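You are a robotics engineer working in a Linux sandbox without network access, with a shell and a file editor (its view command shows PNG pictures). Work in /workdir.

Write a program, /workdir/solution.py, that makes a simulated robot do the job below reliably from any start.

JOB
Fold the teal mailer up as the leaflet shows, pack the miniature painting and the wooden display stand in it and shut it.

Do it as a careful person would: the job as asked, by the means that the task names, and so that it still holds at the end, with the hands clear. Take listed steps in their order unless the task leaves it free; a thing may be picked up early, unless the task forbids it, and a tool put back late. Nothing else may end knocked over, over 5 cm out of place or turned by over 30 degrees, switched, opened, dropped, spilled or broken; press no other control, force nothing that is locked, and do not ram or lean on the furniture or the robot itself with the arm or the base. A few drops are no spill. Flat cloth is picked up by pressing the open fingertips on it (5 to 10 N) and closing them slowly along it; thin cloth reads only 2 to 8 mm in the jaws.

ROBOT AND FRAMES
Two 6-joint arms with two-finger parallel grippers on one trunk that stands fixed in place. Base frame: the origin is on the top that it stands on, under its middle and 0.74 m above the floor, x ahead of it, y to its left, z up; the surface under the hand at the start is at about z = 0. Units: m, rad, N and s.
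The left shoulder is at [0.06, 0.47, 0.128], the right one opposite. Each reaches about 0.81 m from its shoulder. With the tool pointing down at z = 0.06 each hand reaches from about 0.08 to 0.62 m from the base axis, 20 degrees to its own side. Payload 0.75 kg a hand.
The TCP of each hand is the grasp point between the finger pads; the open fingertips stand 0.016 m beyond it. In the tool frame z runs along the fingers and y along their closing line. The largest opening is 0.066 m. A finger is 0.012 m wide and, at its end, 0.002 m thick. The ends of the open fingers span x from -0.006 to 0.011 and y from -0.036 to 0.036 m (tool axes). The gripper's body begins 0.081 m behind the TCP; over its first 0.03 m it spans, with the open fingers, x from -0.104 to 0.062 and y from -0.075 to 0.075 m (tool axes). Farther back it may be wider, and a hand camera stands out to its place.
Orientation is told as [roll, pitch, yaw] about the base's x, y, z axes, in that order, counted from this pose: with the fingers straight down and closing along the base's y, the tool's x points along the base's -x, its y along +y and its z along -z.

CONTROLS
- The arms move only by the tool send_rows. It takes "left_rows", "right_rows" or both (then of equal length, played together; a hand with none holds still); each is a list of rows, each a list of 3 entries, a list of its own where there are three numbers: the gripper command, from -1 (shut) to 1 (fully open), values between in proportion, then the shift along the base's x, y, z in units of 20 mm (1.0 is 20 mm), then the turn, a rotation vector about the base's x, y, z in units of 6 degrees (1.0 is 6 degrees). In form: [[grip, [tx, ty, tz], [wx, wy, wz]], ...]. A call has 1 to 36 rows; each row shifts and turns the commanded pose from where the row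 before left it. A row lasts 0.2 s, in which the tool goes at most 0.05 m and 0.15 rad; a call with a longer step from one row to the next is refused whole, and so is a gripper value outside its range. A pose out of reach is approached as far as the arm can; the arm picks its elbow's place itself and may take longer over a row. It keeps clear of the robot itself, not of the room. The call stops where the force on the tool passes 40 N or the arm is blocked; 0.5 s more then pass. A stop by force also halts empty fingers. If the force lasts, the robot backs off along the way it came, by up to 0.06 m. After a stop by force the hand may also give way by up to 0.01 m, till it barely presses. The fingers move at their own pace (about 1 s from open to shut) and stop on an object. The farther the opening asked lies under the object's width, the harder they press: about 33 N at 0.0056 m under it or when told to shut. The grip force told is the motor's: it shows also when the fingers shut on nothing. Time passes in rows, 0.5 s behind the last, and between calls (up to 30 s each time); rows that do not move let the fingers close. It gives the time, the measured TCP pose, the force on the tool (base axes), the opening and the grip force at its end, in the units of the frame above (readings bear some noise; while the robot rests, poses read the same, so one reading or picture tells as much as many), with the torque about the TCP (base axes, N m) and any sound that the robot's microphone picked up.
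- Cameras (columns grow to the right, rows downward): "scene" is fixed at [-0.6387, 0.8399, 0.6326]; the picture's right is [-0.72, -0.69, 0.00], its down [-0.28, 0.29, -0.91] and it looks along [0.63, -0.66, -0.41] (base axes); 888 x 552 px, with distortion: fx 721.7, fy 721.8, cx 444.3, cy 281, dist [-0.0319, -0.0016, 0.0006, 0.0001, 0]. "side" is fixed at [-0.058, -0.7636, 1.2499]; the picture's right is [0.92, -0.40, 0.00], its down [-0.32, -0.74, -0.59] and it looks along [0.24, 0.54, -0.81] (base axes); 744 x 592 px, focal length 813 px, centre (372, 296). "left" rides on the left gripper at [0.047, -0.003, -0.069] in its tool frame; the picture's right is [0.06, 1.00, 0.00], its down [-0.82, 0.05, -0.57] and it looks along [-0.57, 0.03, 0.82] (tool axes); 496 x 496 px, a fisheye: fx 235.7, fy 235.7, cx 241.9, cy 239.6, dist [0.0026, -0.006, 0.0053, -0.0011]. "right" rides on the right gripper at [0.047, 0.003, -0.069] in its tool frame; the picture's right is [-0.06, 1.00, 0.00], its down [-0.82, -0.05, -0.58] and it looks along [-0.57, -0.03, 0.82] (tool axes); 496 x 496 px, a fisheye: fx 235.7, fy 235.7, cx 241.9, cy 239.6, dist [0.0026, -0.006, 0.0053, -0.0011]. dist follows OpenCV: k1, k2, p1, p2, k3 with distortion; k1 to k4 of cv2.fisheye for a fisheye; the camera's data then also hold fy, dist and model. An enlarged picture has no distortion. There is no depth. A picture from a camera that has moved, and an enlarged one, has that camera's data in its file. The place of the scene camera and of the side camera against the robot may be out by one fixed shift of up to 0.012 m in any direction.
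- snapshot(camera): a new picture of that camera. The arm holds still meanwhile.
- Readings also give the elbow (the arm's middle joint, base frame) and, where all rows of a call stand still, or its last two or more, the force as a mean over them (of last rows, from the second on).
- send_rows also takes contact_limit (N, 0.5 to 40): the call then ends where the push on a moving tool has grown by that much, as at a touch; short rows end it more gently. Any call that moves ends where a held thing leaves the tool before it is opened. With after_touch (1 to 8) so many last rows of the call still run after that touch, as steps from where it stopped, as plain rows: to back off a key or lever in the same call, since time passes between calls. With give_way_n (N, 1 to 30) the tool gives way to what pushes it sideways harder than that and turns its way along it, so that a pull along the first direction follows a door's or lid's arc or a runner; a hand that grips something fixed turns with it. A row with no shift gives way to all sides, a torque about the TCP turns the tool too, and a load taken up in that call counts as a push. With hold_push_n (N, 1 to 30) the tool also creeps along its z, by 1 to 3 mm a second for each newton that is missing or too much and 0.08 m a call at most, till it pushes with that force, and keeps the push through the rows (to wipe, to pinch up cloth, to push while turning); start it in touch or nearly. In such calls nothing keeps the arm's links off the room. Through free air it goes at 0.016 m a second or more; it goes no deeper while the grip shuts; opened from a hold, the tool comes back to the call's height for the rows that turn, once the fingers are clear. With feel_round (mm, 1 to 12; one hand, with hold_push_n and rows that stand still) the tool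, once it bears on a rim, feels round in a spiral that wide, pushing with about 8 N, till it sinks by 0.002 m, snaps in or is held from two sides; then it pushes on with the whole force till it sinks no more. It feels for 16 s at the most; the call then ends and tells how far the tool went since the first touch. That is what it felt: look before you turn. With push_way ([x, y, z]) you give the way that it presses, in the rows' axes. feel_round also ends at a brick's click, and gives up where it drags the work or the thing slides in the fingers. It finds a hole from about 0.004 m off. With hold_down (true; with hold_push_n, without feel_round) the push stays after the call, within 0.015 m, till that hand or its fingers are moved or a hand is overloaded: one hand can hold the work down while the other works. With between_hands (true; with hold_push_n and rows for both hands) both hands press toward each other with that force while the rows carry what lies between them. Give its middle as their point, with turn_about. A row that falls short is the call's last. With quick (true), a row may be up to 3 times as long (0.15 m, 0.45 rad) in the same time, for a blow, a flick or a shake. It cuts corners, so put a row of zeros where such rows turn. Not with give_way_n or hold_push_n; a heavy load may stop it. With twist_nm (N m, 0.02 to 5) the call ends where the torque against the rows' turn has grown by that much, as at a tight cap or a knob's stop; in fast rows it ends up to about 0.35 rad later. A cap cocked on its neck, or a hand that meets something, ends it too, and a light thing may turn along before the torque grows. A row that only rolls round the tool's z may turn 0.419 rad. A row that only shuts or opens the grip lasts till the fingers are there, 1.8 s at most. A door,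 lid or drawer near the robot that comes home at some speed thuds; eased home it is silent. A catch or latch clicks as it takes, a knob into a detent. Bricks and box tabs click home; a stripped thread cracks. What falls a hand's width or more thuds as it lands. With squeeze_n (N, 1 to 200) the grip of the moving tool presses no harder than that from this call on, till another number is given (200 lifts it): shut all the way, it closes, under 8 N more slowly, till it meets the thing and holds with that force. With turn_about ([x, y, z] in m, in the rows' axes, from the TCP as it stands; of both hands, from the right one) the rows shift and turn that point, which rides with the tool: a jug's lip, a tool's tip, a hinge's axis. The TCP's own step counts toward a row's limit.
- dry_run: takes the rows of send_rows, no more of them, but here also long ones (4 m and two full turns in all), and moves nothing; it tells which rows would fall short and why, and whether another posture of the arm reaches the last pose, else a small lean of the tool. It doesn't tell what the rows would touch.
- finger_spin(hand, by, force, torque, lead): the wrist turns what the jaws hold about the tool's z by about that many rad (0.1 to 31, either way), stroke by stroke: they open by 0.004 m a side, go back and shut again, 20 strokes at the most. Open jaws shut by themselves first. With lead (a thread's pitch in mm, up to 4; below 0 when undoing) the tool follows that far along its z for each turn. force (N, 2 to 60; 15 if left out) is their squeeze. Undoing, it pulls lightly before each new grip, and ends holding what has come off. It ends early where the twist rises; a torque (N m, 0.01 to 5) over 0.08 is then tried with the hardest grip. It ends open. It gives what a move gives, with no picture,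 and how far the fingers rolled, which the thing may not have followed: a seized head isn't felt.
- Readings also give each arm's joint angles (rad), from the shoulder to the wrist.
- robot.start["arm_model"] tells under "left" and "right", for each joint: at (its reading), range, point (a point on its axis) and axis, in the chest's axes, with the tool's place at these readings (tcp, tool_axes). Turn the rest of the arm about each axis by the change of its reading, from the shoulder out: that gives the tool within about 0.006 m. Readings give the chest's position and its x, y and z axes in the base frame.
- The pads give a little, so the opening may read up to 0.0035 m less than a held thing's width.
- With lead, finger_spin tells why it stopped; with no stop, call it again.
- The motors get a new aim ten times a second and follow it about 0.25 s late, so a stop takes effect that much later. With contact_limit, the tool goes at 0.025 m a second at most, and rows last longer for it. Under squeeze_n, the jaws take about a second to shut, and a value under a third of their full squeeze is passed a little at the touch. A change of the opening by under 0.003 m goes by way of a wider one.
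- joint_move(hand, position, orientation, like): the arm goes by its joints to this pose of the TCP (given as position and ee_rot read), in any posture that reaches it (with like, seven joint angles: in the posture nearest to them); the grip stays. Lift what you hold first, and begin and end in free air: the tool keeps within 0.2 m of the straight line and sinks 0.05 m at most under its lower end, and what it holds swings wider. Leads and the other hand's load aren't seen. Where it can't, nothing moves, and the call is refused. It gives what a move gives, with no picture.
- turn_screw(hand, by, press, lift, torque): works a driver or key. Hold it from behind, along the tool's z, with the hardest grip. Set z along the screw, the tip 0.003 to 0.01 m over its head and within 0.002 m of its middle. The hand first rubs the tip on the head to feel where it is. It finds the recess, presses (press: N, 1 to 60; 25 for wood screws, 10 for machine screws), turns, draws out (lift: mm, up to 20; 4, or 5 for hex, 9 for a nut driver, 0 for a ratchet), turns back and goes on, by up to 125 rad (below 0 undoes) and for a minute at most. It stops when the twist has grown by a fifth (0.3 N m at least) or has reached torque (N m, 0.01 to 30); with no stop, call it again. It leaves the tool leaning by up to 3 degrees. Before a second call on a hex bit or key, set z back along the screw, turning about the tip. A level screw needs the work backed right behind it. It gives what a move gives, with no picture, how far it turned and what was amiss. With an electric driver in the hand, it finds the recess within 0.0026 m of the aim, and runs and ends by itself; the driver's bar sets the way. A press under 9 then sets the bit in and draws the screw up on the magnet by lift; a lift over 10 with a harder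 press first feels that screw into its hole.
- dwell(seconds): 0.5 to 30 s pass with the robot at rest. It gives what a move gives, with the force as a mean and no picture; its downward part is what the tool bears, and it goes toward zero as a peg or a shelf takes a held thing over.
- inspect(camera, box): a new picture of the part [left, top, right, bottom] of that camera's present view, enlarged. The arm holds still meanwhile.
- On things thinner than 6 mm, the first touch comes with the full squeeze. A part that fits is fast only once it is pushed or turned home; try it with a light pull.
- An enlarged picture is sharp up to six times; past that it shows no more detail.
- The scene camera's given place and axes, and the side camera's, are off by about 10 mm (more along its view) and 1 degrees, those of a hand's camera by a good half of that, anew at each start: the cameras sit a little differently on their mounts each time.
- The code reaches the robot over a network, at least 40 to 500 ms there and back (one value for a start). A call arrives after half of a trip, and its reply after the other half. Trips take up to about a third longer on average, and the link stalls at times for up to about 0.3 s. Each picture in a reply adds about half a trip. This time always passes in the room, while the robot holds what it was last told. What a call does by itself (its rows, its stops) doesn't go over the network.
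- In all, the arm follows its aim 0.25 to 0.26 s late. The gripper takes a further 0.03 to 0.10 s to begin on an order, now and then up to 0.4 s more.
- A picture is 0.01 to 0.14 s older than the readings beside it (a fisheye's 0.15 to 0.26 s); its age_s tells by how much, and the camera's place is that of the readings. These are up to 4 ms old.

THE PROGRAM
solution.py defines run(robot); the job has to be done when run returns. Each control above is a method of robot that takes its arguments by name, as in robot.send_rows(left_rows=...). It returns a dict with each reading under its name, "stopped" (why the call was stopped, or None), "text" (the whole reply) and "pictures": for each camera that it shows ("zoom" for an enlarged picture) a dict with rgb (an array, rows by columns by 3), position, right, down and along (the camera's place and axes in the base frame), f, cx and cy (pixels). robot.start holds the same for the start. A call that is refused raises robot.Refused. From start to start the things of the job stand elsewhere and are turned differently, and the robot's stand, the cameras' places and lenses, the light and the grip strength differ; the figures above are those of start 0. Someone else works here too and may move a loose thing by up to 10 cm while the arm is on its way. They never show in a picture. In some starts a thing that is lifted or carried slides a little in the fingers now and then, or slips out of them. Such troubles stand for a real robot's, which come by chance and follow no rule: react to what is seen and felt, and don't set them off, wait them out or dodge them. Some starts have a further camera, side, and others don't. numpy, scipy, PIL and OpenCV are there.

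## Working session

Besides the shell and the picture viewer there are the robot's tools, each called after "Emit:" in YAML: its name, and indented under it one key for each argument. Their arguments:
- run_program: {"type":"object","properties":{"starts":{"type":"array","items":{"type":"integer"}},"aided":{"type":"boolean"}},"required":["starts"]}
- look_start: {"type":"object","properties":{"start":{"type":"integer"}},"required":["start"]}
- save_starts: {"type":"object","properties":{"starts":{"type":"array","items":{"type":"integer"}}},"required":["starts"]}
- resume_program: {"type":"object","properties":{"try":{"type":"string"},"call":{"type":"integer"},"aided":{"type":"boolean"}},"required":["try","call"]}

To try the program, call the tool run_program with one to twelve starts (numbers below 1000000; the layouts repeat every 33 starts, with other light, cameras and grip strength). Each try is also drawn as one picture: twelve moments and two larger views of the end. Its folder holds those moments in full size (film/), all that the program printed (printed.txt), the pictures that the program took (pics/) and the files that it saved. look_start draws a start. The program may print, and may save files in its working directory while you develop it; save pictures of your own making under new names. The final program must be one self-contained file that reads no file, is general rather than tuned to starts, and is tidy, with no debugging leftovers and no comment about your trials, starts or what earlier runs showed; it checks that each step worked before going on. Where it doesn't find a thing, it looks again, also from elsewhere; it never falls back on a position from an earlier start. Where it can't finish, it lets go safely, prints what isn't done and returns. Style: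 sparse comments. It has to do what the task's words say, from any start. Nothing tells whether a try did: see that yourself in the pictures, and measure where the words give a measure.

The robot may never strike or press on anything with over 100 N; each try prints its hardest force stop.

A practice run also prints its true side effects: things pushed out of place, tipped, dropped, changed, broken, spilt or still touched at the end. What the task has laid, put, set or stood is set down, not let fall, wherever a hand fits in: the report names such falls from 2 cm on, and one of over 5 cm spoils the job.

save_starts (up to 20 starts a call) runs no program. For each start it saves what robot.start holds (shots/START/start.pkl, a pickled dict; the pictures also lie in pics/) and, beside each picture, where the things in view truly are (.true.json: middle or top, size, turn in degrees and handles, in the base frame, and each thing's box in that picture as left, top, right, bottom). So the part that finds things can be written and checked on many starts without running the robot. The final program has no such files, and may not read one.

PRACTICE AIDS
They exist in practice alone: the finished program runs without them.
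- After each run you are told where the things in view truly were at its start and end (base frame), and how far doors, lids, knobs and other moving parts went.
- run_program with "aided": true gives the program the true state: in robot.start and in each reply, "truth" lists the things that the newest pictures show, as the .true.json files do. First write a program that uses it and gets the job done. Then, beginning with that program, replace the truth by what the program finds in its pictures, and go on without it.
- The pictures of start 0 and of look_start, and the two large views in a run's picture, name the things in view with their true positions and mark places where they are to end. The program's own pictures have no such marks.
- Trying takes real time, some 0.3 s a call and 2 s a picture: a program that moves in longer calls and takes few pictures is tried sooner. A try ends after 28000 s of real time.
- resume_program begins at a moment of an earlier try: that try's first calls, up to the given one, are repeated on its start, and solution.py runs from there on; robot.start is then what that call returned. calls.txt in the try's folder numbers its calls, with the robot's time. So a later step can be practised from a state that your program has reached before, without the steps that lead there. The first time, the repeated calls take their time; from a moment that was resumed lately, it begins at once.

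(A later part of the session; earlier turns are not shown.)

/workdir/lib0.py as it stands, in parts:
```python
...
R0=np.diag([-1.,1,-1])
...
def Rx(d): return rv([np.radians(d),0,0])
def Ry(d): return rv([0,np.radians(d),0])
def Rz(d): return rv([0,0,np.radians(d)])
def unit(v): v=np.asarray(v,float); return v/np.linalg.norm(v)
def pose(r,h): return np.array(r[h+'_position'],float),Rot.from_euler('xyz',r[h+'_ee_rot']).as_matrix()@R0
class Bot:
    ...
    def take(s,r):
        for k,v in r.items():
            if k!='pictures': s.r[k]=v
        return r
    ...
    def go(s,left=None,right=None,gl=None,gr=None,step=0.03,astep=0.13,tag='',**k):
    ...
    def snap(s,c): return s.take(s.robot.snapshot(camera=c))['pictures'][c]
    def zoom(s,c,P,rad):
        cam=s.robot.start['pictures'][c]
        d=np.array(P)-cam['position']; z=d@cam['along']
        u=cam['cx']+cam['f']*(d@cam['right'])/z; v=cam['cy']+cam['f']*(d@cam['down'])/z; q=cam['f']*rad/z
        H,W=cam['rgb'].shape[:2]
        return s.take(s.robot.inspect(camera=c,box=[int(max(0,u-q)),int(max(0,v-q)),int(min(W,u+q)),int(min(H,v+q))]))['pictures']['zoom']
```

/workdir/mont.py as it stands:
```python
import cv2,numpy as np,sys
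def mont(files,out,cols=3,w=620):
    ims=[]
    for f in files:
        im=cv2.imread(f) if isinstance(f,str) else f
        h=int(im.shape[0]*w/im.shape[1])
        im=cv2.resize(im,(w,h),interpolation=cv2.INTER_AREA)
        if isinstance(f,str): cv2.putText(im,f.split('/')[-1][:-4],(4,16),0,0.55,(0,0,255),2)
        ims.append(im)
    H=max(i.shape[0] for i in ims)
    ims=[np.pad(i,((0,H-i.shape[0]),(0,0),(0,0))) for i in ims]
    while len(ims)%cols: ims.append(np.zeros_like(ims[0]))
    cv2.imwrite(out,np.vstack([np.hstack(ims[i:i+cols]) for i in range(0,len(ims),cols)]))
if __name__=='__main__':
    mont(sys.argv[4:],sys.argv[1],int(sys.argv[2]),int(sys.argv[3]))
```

View /workdir/pics/m.png

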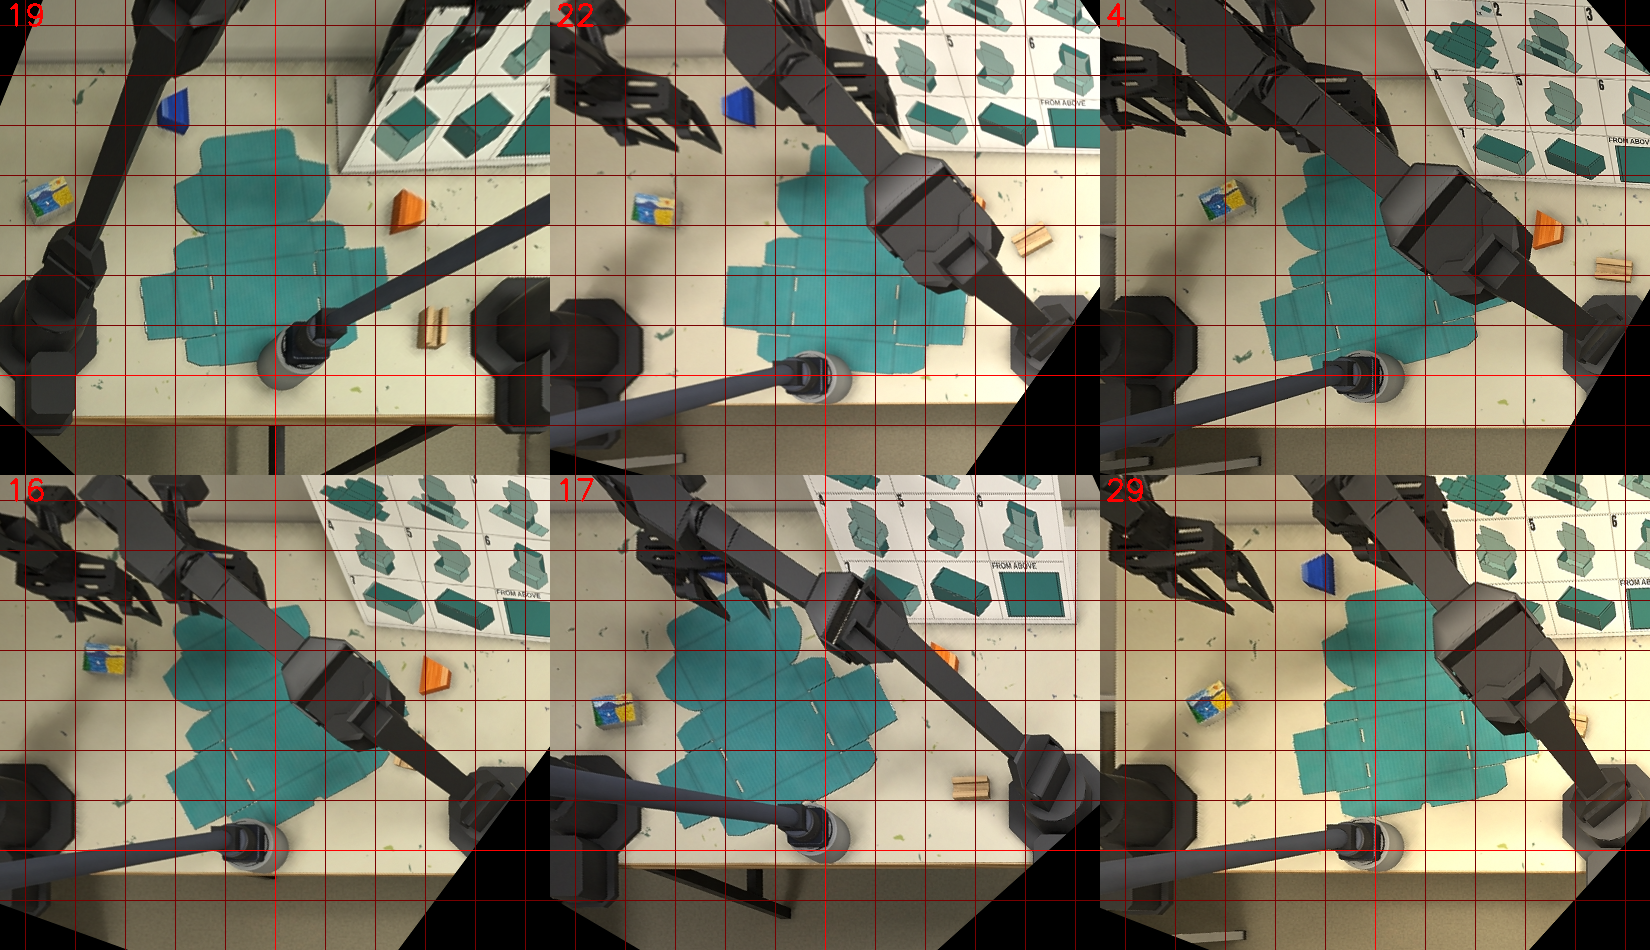

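```bash
cd /workdir; cat >> lib0.py <<'E'
SH={'front wall':'F','back wall':'B','lid':'Lid','tuck flap':'T'}
for sd in ('left','right'):
    for a,b_ in {'front ear':'fe','back ear':'be','outer wall':'o','wall top':'t','inner wall':'i','lid wing':'w'}.items(): SH[sd+' '+a]=sd[0]+b_
def truth(r):
    return {t['name']:t for t in r.get('truth',[])}
def show(b,cam='side',tag=''):
    if cam: b.snap(cam)
    T=truth(b.r); m=T.get('teal mailer')
    print('   ',tag,'t',b.r['time'],'M',m and (m['centre'],m['yaw'],m['tilt']),' '.join(f"{v}={T['teal mailer '+k]['now']:.0f}" for k,v in SH.items() if 'teal mailer '+k in T and abs(T['teal mailer '+k]['now'])>0.4))
class Frame:
    def __init__(s,r):
        m=truth(r)['teal mailer']; s.c=np.array([*m['centre'][:2],0]); s.R=Rz(m['yaw']+90)
    def P(s,u,v,z): return s.c+s.R@np.array([u,v,z])/1000
    def T(s,p,z=(0,0,-1),y=(0,1,0),yo=0):
        z=unit(z); y=unit(np.array(y,float)-z*(z@np.array(y,float))); R=s.R@np.array([np.cross(y,z),y,z]).T
        return s.P(*p)-R@[0.003,yo/1000,0.016],R
    def tip(s,r,h):
        p,R=pose(r,h); return np.round(s.R.T@(p+R@[0.003,0,0.016]-s.c)*1000,1)
def sn(d): return np.sin(np.radians(d))
def cs(d): return np.cos(np.radians(d))
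E
cat lib0.py > solution.py; cat >> solution.py <<'E'
def run(robot):
    b=Bot(robot); F=Frame(robot.start)
    z=(0,sn(35),-cs(35))
    b.go(left=[F.T((0,60,120)),F.T((0,60,20))],right=[F.T((0,-255,120),z),F.T((0,-255,20),z)],gl=-1,gr=-1)
    b.go(left=F.T((0,60,-12)),step=0.01)
    b.go(right=F.T((0,-255,-6),z),step=0.01); print(F.tip(b.r,'right'))
    b.snap('right'); b.zoom('side',F.P(0,-240,0),0.06)
    b.go(right=F.T((0,-232,-3),z),step=0.004); print(F.tip(b.r,'right'))
    b.snap('right'); b.zoom('side',F.P(0,-240,0),0.06); show(b)
    b.go(right=F.T((0,-230,12),z),step=0.003); print(F.tip(b.r,'right'))
    b.snap('right'); b.zoom('side',F.P(0,-240,0),0.06); show(b)
    b.go(right=F.T((0,-215,20),z),step=0.004); print(F.tip(b.r,'right'))
    b.snap('right'); b.zoom('side',F.P(0,-240,0),0.06); show(b)
    b.go(right=F.T((0,-180,30),z),step=0.01); print(F.tip(b.r,'right'))
    b.snap('right'); b.zoom('side',F.P(0,-200,0),0.1); show(b)
    b.go(right=F.T((0,-140,35),z),step=0.01); print(F.tip(b.r,'right'))
    b.snap('right'); b.zoom('side',F.P(0,-200,0),0.1); show(b)
    b.go(right=F.T((0,-240,60),z),step=0.01); show(b)
E
```

```text
(no output)
```

Emit:
run_program:
  starts: [23]
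  aided: true

```text
start 23: the program ran to its end; ended at 20 s after 27 calls; force stops 0; side effects: mailer is still touched; picture: runs/007_start23/film.png
truly, at the start (base frame, m): teal mailer middle [0.217, 0.042, 0.002], turned -84.0 degrees; miniature painting middle [0.35, 0.441, 0.008], turned 47.0 degrees; teal mailer inside top [0.221, 0.042, 0.003], turned -84.0 degrees; wooden display stand middle [0.066, -0.298, 0.008], turned -8.0 degrees; teal mailer right back ear middle [0.326, -0.083, 0.002], turned to 0.0 degrees (shut 90.0, open 0.0); teal mailer right lid wing middle [0.423, -0.059, 0.002], turned to 0.0 degrees (shut 90.0, open 0.0); teal mailer right outer wall middle [0.23, -0.098, 0.002], turned to 0.0 degrees (shut 90.0, open 0.0); teal mailer right wall top middle [0.233, -0.132, 0.002], turned to 0.0 degrees (shut 90.0, open 0.0); teal mailer back wall middle [0.314, 0.051, 0.002], turned to -0.0 degrees (shut 90.0, open 0.0); teal mailer right inner wall middle [0.237, -0.166, 0.002], turned to 0.0 degrees (shut 90.0, open 0.0); orange colour block middle [0.338, -0.24, 0.008], turned -7.0 degrees; teal mailer lid middle [0.41, 0.06, 0.002], turned to -0.0 degrees (shut 90.0, open 0.0); teal mailer right front ear middle [0.133, -0.102, 0.002], turned to -0.0 degrees (shut 90.0, open 0.0); teal mailer left back ear middle [0.3, 0.185, 0.002], turned to 0.0 degrees (shut 90.0, open 0.0); teal mailer tuck flap middle [0.503, 0.069, 0.002], turned to -0.0 degrees (shut 90.0, open 0.0); teal mailer left outer wall middle [0.203, 0.181, 0.002], turned to 0.0 degrees (shut 90.0, open 0.0)
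truly, at the end (base frame, m): teal mailer middle [0.217, 0.04, 0.002], turned -84.0 degrees; miniature painting middle [0.35, 0.441, 0.008], turned 47.0 degrees; teal mailer inside top [0.221, 0.041, 0.003], turned -84.0 degrees; wooden display stand middle [0.066, -0.298, 0.008], turned -8.0 degrees; teal mailer left outer wall middle [0.204, 0.18, 0.002], turned to 0.1 degrees (shut 90.0, open 0.0); teal mailer right inner wall middle [0.237, -0.168, 0.004], turned to 1.1 degrees (shut 90.0, open 0.0); teal mailer right wall top middle [0.234, -0.134, 0.002], turned to 1.1 degrees (shut 90.0, open 0.0); teal mailer left wall top middle [0.2, 0.214, 0.002], turned to -0.0 degrees (shut 90.0, open 0.0); teal mailer back wall middle [0.315, 0.05, 0.002], turned to 0.0 degrees (shut 90.0, open 0.0); teal mailer left back ear middle [0.301, 0.184, 0.002], turned to 0.0 degrees (shut 90.0, open 0.0); orange colour block middle [0.338, -0.24, 0.008], turned -7.0 degrees; teal mailer front wall middle [0.12, 0.031, 0.002], turned to 0.0 degrees (shut 90.0, open 0.0); teal mailer left front ear middle [0.108, 0.165, 0.002], turned to 0.0 degrees (shut 90.0, open 0.0); teal mailer right outer wall middle [0.231, -0.099, 0.002], turned to 0.6 degrees (shut 90.0, open 0.0); teal mailer left inner wall middle [0.197, 0.249, 0.002], turned to -0.0 degrees (shut 90.0, open 0.0); teal mailer right back ear middle [0.327, -0.084, 0.002], turned to 0.0 degrees (shut 90.0, open 0.0)
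truly, parts that move: teal mailer right back ear turns from 90 (shut) to 0 (open) degrees: 0 at the start, 0 to 0 on the way, 0 at the end; teal mailer right lid wing turns from 90 (shut) to 0 (open) degrees: 0 at the start, 0 to 0 on the way, 0 at the end; teal mailer right outer wall turns from 90 (shut) to 0 (open) degrees: 0 at the start, 0 to 1.7 on the way, 0.6 at the end; teal mailer right wall top turns from 90 (shut) to 0 (open) degrees: 0 at the start, 0 to 2.3 on the way, 1.1 at the end; teal mailer back wall turns from 90 (shut) to 0 (open) degrees: -0 at the start, -0 to -0 on the way, 0 at the end; teal mailer right inner wall turns from 90 (shut) to 0 (open) degrees: 0 at the start, 0 to 2.2 on the way, 1.1 at the end; teal mailer lid turns from 90 (shut) to 0 (open) degrees: -0 at the start, -0 to -0 on the way, -0 at the end; teal mailer right front ear turns from 90 (shut) to 0 (open) degrees: -0 at the start, -0 to -0 on the way, -0 at the end
2  l at [214. 105.  40.] err [-0.1  2.8  3.9] [-0.3 -0.6  0. ] F [-0.1, 0.5, 1.2] w 0.0
2  r at [ 247. -221.   42.] err [-0.9 -0.9  9.4] [ 1.  -0.4 -0.1] F [0.0, 0.3, 1.8] w 0.0
3  l at [214. 104.  18.] err [ 0.6  1.6 13.8] [-1.  -0.7  0. ] F [-3.0, 8.8, 28.3] w 0.0
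4  r at [ 247. -221.   16.] err [-0.9 -0.7  8.7] [ 1.  -0.4 -0.2] F [1.6, -0.3, 1.4] w 0.0
[  -0.8 -255.4    2.8]
7  r at [ 241. -205.   15.] err [-4.1 -7.4  4.6] [ 0.5  0.3 -0.5] F [-5.0, -8.6, 5.5] w 0.0
[  -4.8 -238.7    1.7]
     t 7.6 M ([0.217, 0.041, 0.002], -84.0, 0) 
11  r at [ 241. -205.   23.] err [-3.9 -9.5 -2.1] [-0.5  0.8 -0.8] F [-0.7, -4.3, -3.8] w 0.0
[  -4.9 -239.1    9.9]
     t 10.0 M ([0.217, 0.041, 0.002], -84.0, 0) ro=2 rt=2 ri=2
15  r at [ 238. -186.   33.] err [-5.3 -5.4 -0.3] [ 0.   1.  -0.4] F [0.2, -1.3, -2.1] w 0.0
[  -6.  -219.7   19.8]
     t 12.1 M ([0.217, 0.041, 0.002], -84.0, 0) ro=1 rt=1 ri=1
19  r at [ 236. -150.   47.] err [-3.5 -4.6  4.3] [ 0.4  0.3 -0.4] F [-2.3, -2.9, 0.1] w 0.0
[  -3.9 -184.1   34.4]
     t 14.1 M ([0.217, 0.041, 0.002], -84.0, 0) ro=1 rt=1 ri=1
23  r at [ 232. -111.   52.] err [-3.8 -5.1  3.5] [ 0.3  0.3 -0.4] F [-1.8, -3.3, 0.2] w 0.0
[  -4.3 -144.5   38.6]
     t 16.2 M ([0.217, 0.04, 0.002], -84.0, 0) ro=1 rt=1 ri=1
27  r at [ 246. -205.   77.] err [-0.4  0.6  4. ] [ 0.5  0.2 -0.6] F [2.3, 2.3, -1.0] w 0.0
     t 19.5 M ([0.217, 0.04, 0.002], -84.0, 0) ro=1 rt=1 ri=1
```

```bash
cd /workdir; ls runs/007_start23/pics | grep png | tr '\n' ' '; python3 mont.py pics/m.png 4 420 runs/007_start23/pics/{005,008,012,016}_right.png  runs/007_start23/pics/{006,009,013,017}_zoom.png
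```

```text
000_left.png 000_right.png 000_scene.png 000_side.png 005_right.png 006_zoom.png 008_right.png 009_zoom.png 010_side.png 012_right.png 013_zoom.png 014_side.png 017_right.png 018_zoom.png 019_side.png 021_right.png 022_zoom.png 023_side.png 025_right.png 026_zoom.png 027_side.png 030_side.png [ WARN:0@0.068] global loadsave.cpp:275 findDecoder imread_('runs/007_start23/pics/016_right.png'): can't open/read file: check file path/integrity
Traceback (most recent call last):
  File "/workdir/mont.py", line 15, in <module>
    mont(sys.argv[4:],sys.argv[1],int(sys.argv[2]),int(sys.argv[3]))
    ~~~~^^^^^^^^^^^^^^^^^^^^^^^^^^^^^^^^^^^^^^^^^^^^^^^^^^^^^^^^^^^^
  File "/workdir/mont.py", line 6, in mont
    h=int(im.shape[0]*w/im.shape[1])
          ^^^^^^^^
AttributeError: 'NoneType' object has no attribute 'shape'
```

View /workdir/pics/m.png

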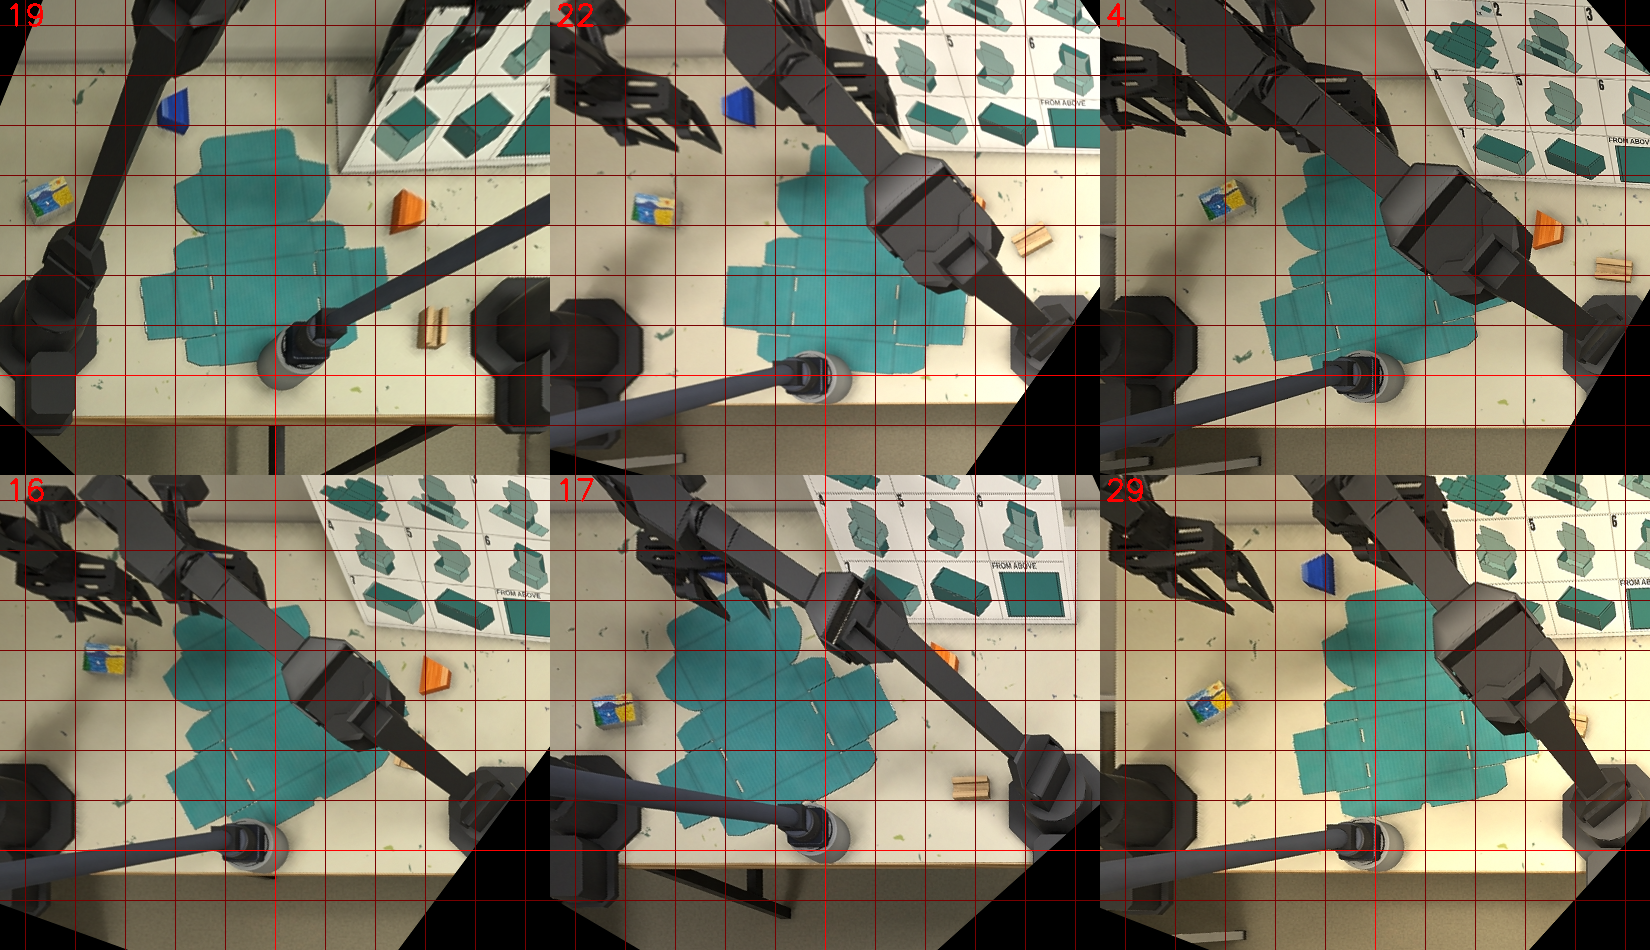

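```bash
cd /workdir; sed -i 's/^def mont(files,out,cols=3,w=620):/def mont(files,out,cols=3,w=620):\n    import os\n    if os.path.exists(out): os.remove(out)/' mont.py; python3 mont.py pics/m.png 4 400 runs/007_start23/pics/{005,008,012,017}_right.png  runs/007_start23/pics/{006,009,013,018}_zoom.png
```

```text
(no output)
```

View /workdir/pics/m.png

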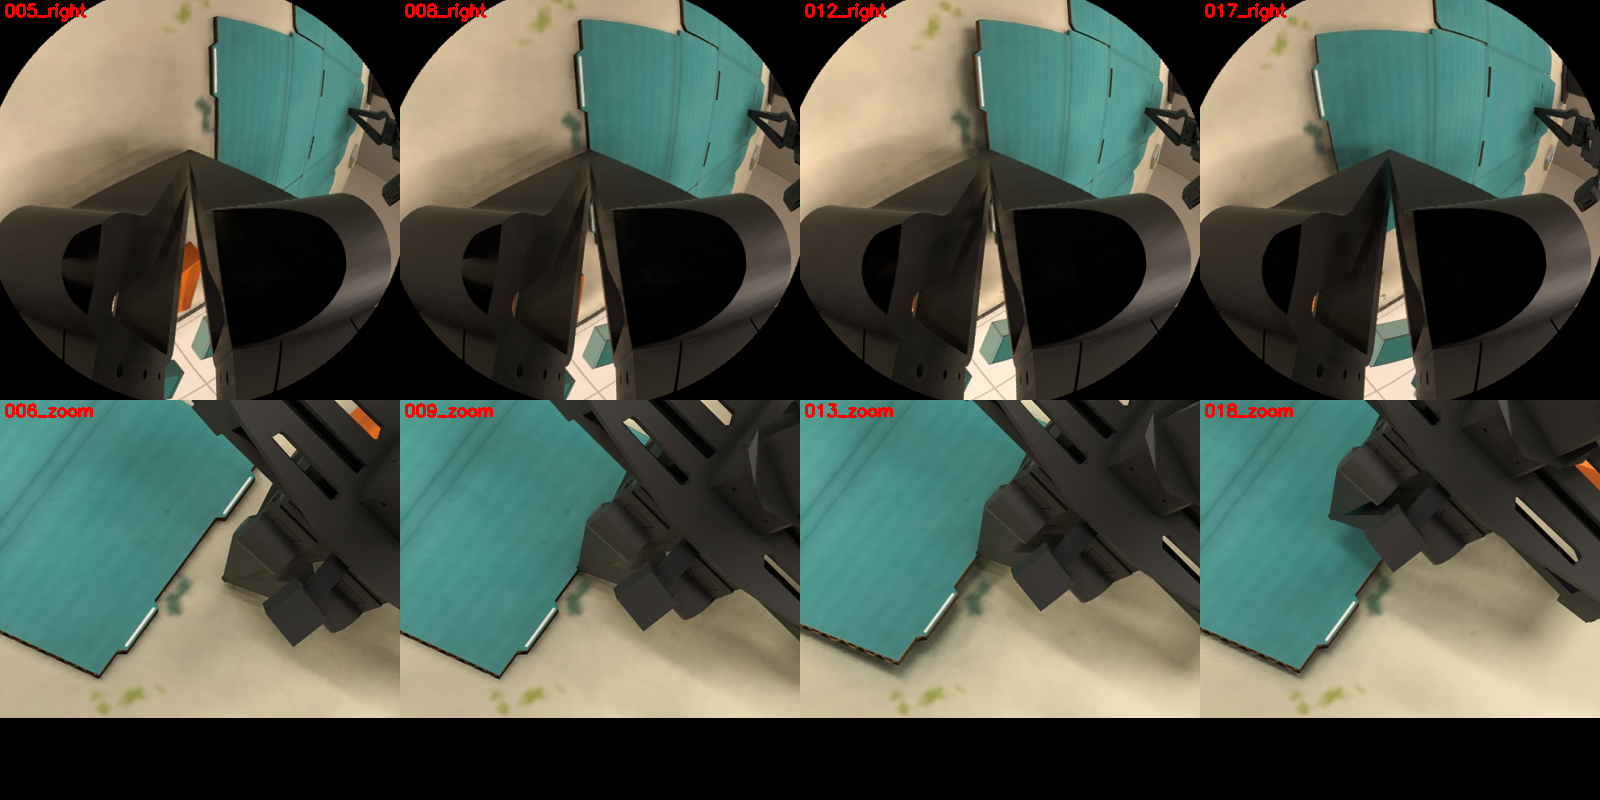

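```bash
cd /workdir; cat lib0.py > solution.py; cat >> solution.py <<'E'
def run(robot):
    b=Bot(robot); F=Frame(robot.start)
    z=(0,sn(50),-cs(50)); u=-92
    b.go(left=[F.T((-20,60,120)),F.T((-20,60,20))],right=[F.T((u,-180,120),z),F.T((u,-180,20),z)],gl=-1,gr=-1)
    b.go(left=F.T((-20,60,-7)),step=0.01)
    b.go(right=F.T((u,-180,-8),z),step=0.01); print(F.tip(b.r,'right'))
    b.go(right=F.T((u,-160,-5),z),step=0.004); print(F.tip(b.r,'right'))
    b.go(right=[F.T((u,-159,10),z),F.T((u,-155,20),z)],step=0.003); print(F.tip(b.r,'right')); show(b)
    b.go(right=F.T((u,-180,20),z),step=0.01); show(b)
    b.go(right=[F.T((u,-180,-8),z),F.T((u,-155,-5),z)],step=0.01); show(b); b.snap('right')
    def arc(a,r=45):
        return F.T((u,-105-r*cs(a)-2*sn(a),2+r*sn(a)-2*cs(a)),z)
    a0=15
    for a in [45,70,90,110,130,150]:
        b.go(right=[arc(t) for t in np.arange(a0,a+1,5)],step=0.01); print(F.tip(b.r,'right')); show(b,tag=f'held {a}'); b.snap('right')
        a0=max(15,a-55)
        b.go(right=[arc(t) for t in np.arange(a,a0-1,-5)],step=0.01); show(b,tag='free')
        b.take(robot.dwell(seconds=5)); show(b,None,tag='later')
    b.take(robot.dwell(seconds=30)); show(b,tag='later')
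E
```

```text
(no output)
```

Emit:
run_program:
  starts: [23]
  aided: true

```text
start 23: the program ran to its end; ended at 119 s after 49 calls; force stops 2, the hardest at 40 N; side effects: mailer is still touched; picture: runs/008_start23/film.png
truly, at the start (base frame, m): teal mailer middle [0.217, 0.042, 0.002], turned -84.0 degrees; miniature painting middle [0.35, 0.441, 0.008], turned 47.0 degrees; teal mailer inside top [0.221, 0.042, 0.003], turned -84.0 degrees; wooden display stand middle [0.066, -0.298, 0.008], turned -8.0 degrees; teal mailer right back ear middle [0.326, -0.083, 0.002], turned to 0.0 degrees (shut 90.0, open 0.0); teal mailer right lid wing middle [0.423, -0.059, 0.002], turned to 0.0 degrees (shut 90.0, open 0.0); teal mailer right outer wall middle [0.23, -0.098, 0.002], turned to 0.0 degrees (shut 90.0, open 0.0); teal mailer right wall top middle [0.233, -0.132, 0.002], turned to 0.0 degrees (shut 90.0, open 0.0); teal mailer back wall middle [0.314, 0.051, 0.002], turned to -0.0 degrees (shut 90.0, open 0.0); teal mailer right inner wall middle [0.237, -0.166, 0.002], turned to 0.0 degrees (shut 90.0, open 0.0); orange colour block middle [0.338, -0.24, 0.008], turned -7.0 degrees; teal mailer lid middle [0.41, 0.06, 0.002], turned to -0.0 degrees (shut 90.0, open 0.0); teal mailer right front ear middle [0.133, -0.102, 0.002], turned to -0.0 degrees (shut 90.0, open 0.0); teal mailer left back ear middle [0.3, 0.185, 0.002], turned to 0.0 degrees (shut 90.0, open 0.0); teal mailer tuck flap middle [0.503, 0.069, 0.002], turned to -0.0 degrees (shut 90.0, open 0.0); teal mailer left outer wall middle [0.203, 0.181, 0.002], turned to 0.0 degrees (shut 90.0, open 0.0)
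truly, at the end (base frame, m): teal mailer middle [0.217, 0.042, 0.002], turned -84.0 degrees; miniature painting middle [0.35, 0.441, 0.008], turned 47.0 degrees; teal mailer inside top [0.221, 0.042, 0.003], turned -84.0 degrees; wooden display stand middle [0.066, -0.298, 0.008], turned -8.0 degrees; teal mailer right front ear middle [0.133, -0.102, 0.002], turned to -0.0 degrees (shut 90.0, open 0.0); teal mailer left outer wall middle [0.203, 0.181, 0.002], turned to 0.0 degrees (shut 90.0, open 0.0); teal mailer right outer wall middle [0.23, -0.098, 0.002], turned to -0.0 degrees (shut 90.0, open 0.0); teal mailer front wall middle [0.119, 0.032, 0.002], turned to 0.0 degrees (shut 90.0, open 0.0); teal mailer left front ear middle [0.107, 0.166, 0.002], turned to -0.0 degrees (shut 90.0, open 0.0); teal mailer left wall top middle [0.2, 0.216, 0.002], turned to -0.0 degrees (shut 90.0, open 0.0); teal mailer right wall top middle [0.234, -0.132, 0.002], turned to 0.0 degrees (shut 90.0, open 0.0); teal mailer back wall middle [0.314, 0.051, 0.002], turned to -0.0 degrees (shut 90.0, open 0.0); teal mailer right inner wall middle [0.237, -0.167, 0.002], turned to 0.0 degrees (shut 90.0, open 0.0); teal mailer left back ear middle [0.3, 0.185, 0.002], turned to 0.0 degrees (shut 90.0, open 0.0); teal mailer left inner wall middle [0.197, 0.25, 0.002], turned to 0.0 degrees (shut 90.0, open 0.0); teal mailer right back ear middle [0.326, -0.083, 0.002], turned to 0.0 degrees (shut 90.0, open 0.0)
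truly, parts that move: teal mailer right back ear turns from 90 (shut) to 0 (open) degrees: 0 at the start, 0 to 0 on the way, 0 at the end; teal mailer right lid wing turns from 90 (shut) to 0 (open) degrees: 0 at the start, 0 to 0 on the way, 0 at the end; teal mailer right outer wall turns from 90 (shut) to 0 (open) degrees: 0 at the start, 0 to 0 on the way, -0 at the end; teal mailer right wall top turns from 90 (shut) to 0 (open) degrees: 0 at the start, 0 to 0 on the way, 0 at the end; teal mailer back wall turns from 90 (shut) to 0 (open) degrees: -0 at the start, -0 to -0 on the way, -0 at the end; teal mailer right inner wall turns from 90 (shut) to 0 (open) degrees: 0 at the start, 0 to 0 on the way, 0 at the end; teal mailer lid turns from 90 (shut) to 0 (open) degrees: -0 at the start, -0 to -0 on the way, -0 at the end; teal mailer right front ear turns from 90 (shut) to 0 (open) degrees: -0 at the start, -0 to -0 on the way, -0 at the end
force on the tool passed its limit at 40 N (the readings are from after the stop); the commanded pose is now the measured one
10  r at [ 150. -159.   14.] err [0. 0. 0.] [0. 0. 0.] F [0.7, 0.9, 0.2] w 0.0
     t 12.6 M ([0.217, 0.042, 0.002], -84.0, 0) 
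13  r at [ 143. -122.   37.] err [-1.1 -4.5 -6. ] [-1.2  0.2  0.3] F [-0.1, -0.2, -3.5] w 0.0
[ -93.7 -142.8   26.2]
    held 45 t 15.6 M ([0.217, 0.042, 0.002], -84.0, 0) 
16  r at [ 146. -127.   24.] err [0.7 0.9 2.1] [-0.  -0.7  0.5] F [-0.4, 0.9, 1.7] w 0.0
    free t 17.9 M ([0.217, 0.042, 0.002], -84.0, 0) 
    later t 23.7 M ([0.217, 0.042, 0.002], -84.0, 0) 
19  r at [ 141. -105.   48.] err [-1.1 -4.  -5.9] [-1.1  0.1  0.3] F [1.0, -1.2, -1.5] w 0.0
[ -93.7 -126.3   37.5]
    held 70 t 26.7 M ([0.217, 0.042, 0.002], -84.0, 0) 
22  r at [ 147. -126.   24.] err [1.4 1.6 2.2] [-0.  -0.8  0.5] F [0.1, 0.8, 2.0] w 0.0
    free t 30.1 M ([0.217, 0.042, 0.002], -84.0, 0) 
    later t 35.9 M ([0.217, 0.042, 0.002], -84.0, 0) 
25  r at [141. -89.  55.] err [-0.1 -3.5 -2.1] [-0.4 -0.3  0.3] F [-1.9, -1.8, -0.1] w 0.0
[ -92.4 -110.6   44.8]
    held 90 t 39.7 M ([0.217, 0.042, 0.002], -84.0, 0) 
28  r at [ 146. -120.   39.] err [0.9 1.2 2.3] [-0.  -0.8  0.5] F [0.2, 1.6, 2.4] w 0.0
    free t 43.1 M ([0.217, 0.042, 0.002], -84.0, 0) 
    later t 48.8 M ([0.217, 0.042, 0.002], -84.0, 0) 
31  r at [139. -74.  54.] err [-0.5 -4.  -1.7] [-0.5 -0.3  0.4] F [0.4, -3.4, 1.6] w 0.0
[-93.  -95.5  43.2]
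    held 110 t 52.7 M ([0.217, 0.042, 0.002], -84.0, 0) 
34  r at [ 144. -111.   45.] err [-0.1  0.5 -2.9] [-0.7 -0.4  0.5] F [1.5, 3.2, -1.8] w 0.0
    free t 56.0 M ([0.217, 0.042, 0.002], -84.0, 0) 
    later t 61.8 M ([0.217, 0.042, 0.002], -84.0, 0) 
37  r at [138. -60.  46.] err [ 0.  -3.  -1.6] [-0.5 -0.3  0.5] F [-0.8, -2.8, 1.1] w 0.0
[-92.4 -80.7  36. ]
    held 130 t 65.6 M ([0.217, 0.042, 0.002], -84.0, 0) 
40  r at [142. -97.  51.] err [ 0.1  0.7 -3.9] [-0.9 -0.4  0.5] F [2.2, 3.8, -2.6] w 0.0
    free t 69.0 M ([0.217, 0.042, 0.002], -84.0, 0) 
    later t 74.8 M ([0.217, 0.042, 0.002], -84.0, 0) 
43  r at [138. -51.  34.] err [ 0.9 -4.4 -2.2] [-0.7 -0.5  0.2] F [0.0, -3.6, 0.8] w 0.0
[-91.5 -71.7  23.8]
    held 150 t 78.6 M ([0.217, 0.042, 0.002], -84.0, 0) 
46  r at [141. -81.  52.] err [ 0.2  1.  -5.8] [-0.9 -0.3  0.3] F [0.7, 3.6, -2.2] w 0.0
    free t 81.9 M ([0.217, 0.042, 0.002], -84.0, 0) 
    later t 87.7 M ([0.217, 0.042, 0.002], -84.0, 0) 
    later t 118.3 M ([0.217, 0.042, 0.002], -84.0, 0)
```

```bash
cd /workdir; head -20 runs/008_start23/printed.txt | cut -c1-200
```

```text
2  l at [193. 103.  40.] err [-1.   2.8  4.4] [ 0.1 -0.5  0.2] F [-0.2, 0.5, 1.2] w 0.0
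2  r at [ 150. -160.   39.] err [ 1.2 -1.3  8.7] [ 0.8 -0.6 -0.6] F [-0.4, 1.0, 1.7] w 0.0
3  l at [193. 102.  18.] err [-0.5  2.2  8.9] [-0.1 -0.5  0.2] F [-1.7, 4.0, 17.3] w 0.0
4  r at [ 150. -160.   14.] err [ 1.2 -1.1 11.2] [ 1.4 -0.4 -0.8] F [-0.4, -9.7, 15.9] w 0.0
[ -90.6 -180.9    3.5]
STOP stopped in row 6 (right hand): the force on the tool passed its limit at 40 N (the readings are from after the stop); the commanded pose is now the measured one
5  r at [ 150. -150.   16.] err [0. 0. 0.] [0. 0. 0.] F [-0.1, 0.8, 1.1] w 0.0
[ -88.8 -171.     6. ]
6  r at [ 144. -139.   23.] err [-1.6 -5.5 -7. ] [-1.1  1.  -0.1] F [0.3, -1.0, -2.5] w 0.0
[ -94.3 -160.4   12.9]
     t 9.7 M ([0.217, 0.042, 0.002], -84.0, 0) 
8  r at [ 148. -159.   26.] err [-0.5 -0.7 -4.1] [-0.8  0.6 -0.1] F [1.6, 3.6, -2.0] w 0.0
     t 11.1 M ([0.217, 0.042, 0.002], -84.0, 0) 
STOP stopped in row 4 (right hand): the force on the tool passed its limit at 40 N (the readings are from after the stop); the commanded pose is now the measured one
10  r at [ 150. -159.   14.] err [0. 0. 0.] [0. 0. 0.] F [0.7, 0.9, 0.2] w 0.0
     t 12.6 M ([0.217, 0.042, 0.002], -84.0, 0) 
13  r at [ 143. -122.   37.] err [-1.1 -4.5 -6. ] [-1.2  0.2  0.3] F [-0.1, -0.2, -3.5] w 0.0
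[ -93.7 -142.8   26.2]
    held 45 t 15.6 M ([0.217, 0.042, 0.002], -84.0, 0) 
16  r at [ 146. -127.   24.] err [0.7 0.9 2.1] [-0.  -0.7  0.5] F [-0.4, 0.9, 1.7] w 0.0
```

```bash
cd /workdir; cat lib0.py > solution.py; cat >> solution.py <<'E'
def run(robot):
    b=Bot(robot); F=Frame(robot.start); rng=np.random.default_rng(1)
    log=[]
    park={'left':(np.array([0.25,0.36,0.25]),R0),'right':(np.array([0.25,-0.36,0.25]),R0)}
    b.go(**park)
    for h,sg in (('left',1),('right',-1)):
        for i in range(24):
            p=np.array([rng.uniform(0.16,0.3),sg*rng.uniform(-0.08,0.2),rng.uniform(0.05,0.18)])
            R=Rz(rng.uniform(-20,20))@Rx(-sg*rng.uniform(-10,45))@Ry(rng.uniform(-20,20))@Rz(rng.uniform(-50,50))@R0
            b.go(**{h:(p,R)},gl=1 if i%4 else -1,gr=1 if i%4 else -1)
            c0=b.cmd[h]; r0={k:v for k,v in b.r.items() if k.startswith(h)}
            pic=b.snap(h)
            log.append((h,c0,r0,pic))
            if i%2:
                b.go(**{h:(p+rng.normal(size=3)*0.008,R)},step=0.003)
                log.append((h,b.cmd[h],{k:v for k,v in b.r.items() if k.startswith(h)},b.snap(h)))
        b.go(**{h:park[h]})
    st={k:v for k,v in robot.start.items() if k!='pictures'}
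    pickle.dump((st,log),open('cal.pkl','wb'))
    print('.'*1500)
E
```

```text
(no output)
```

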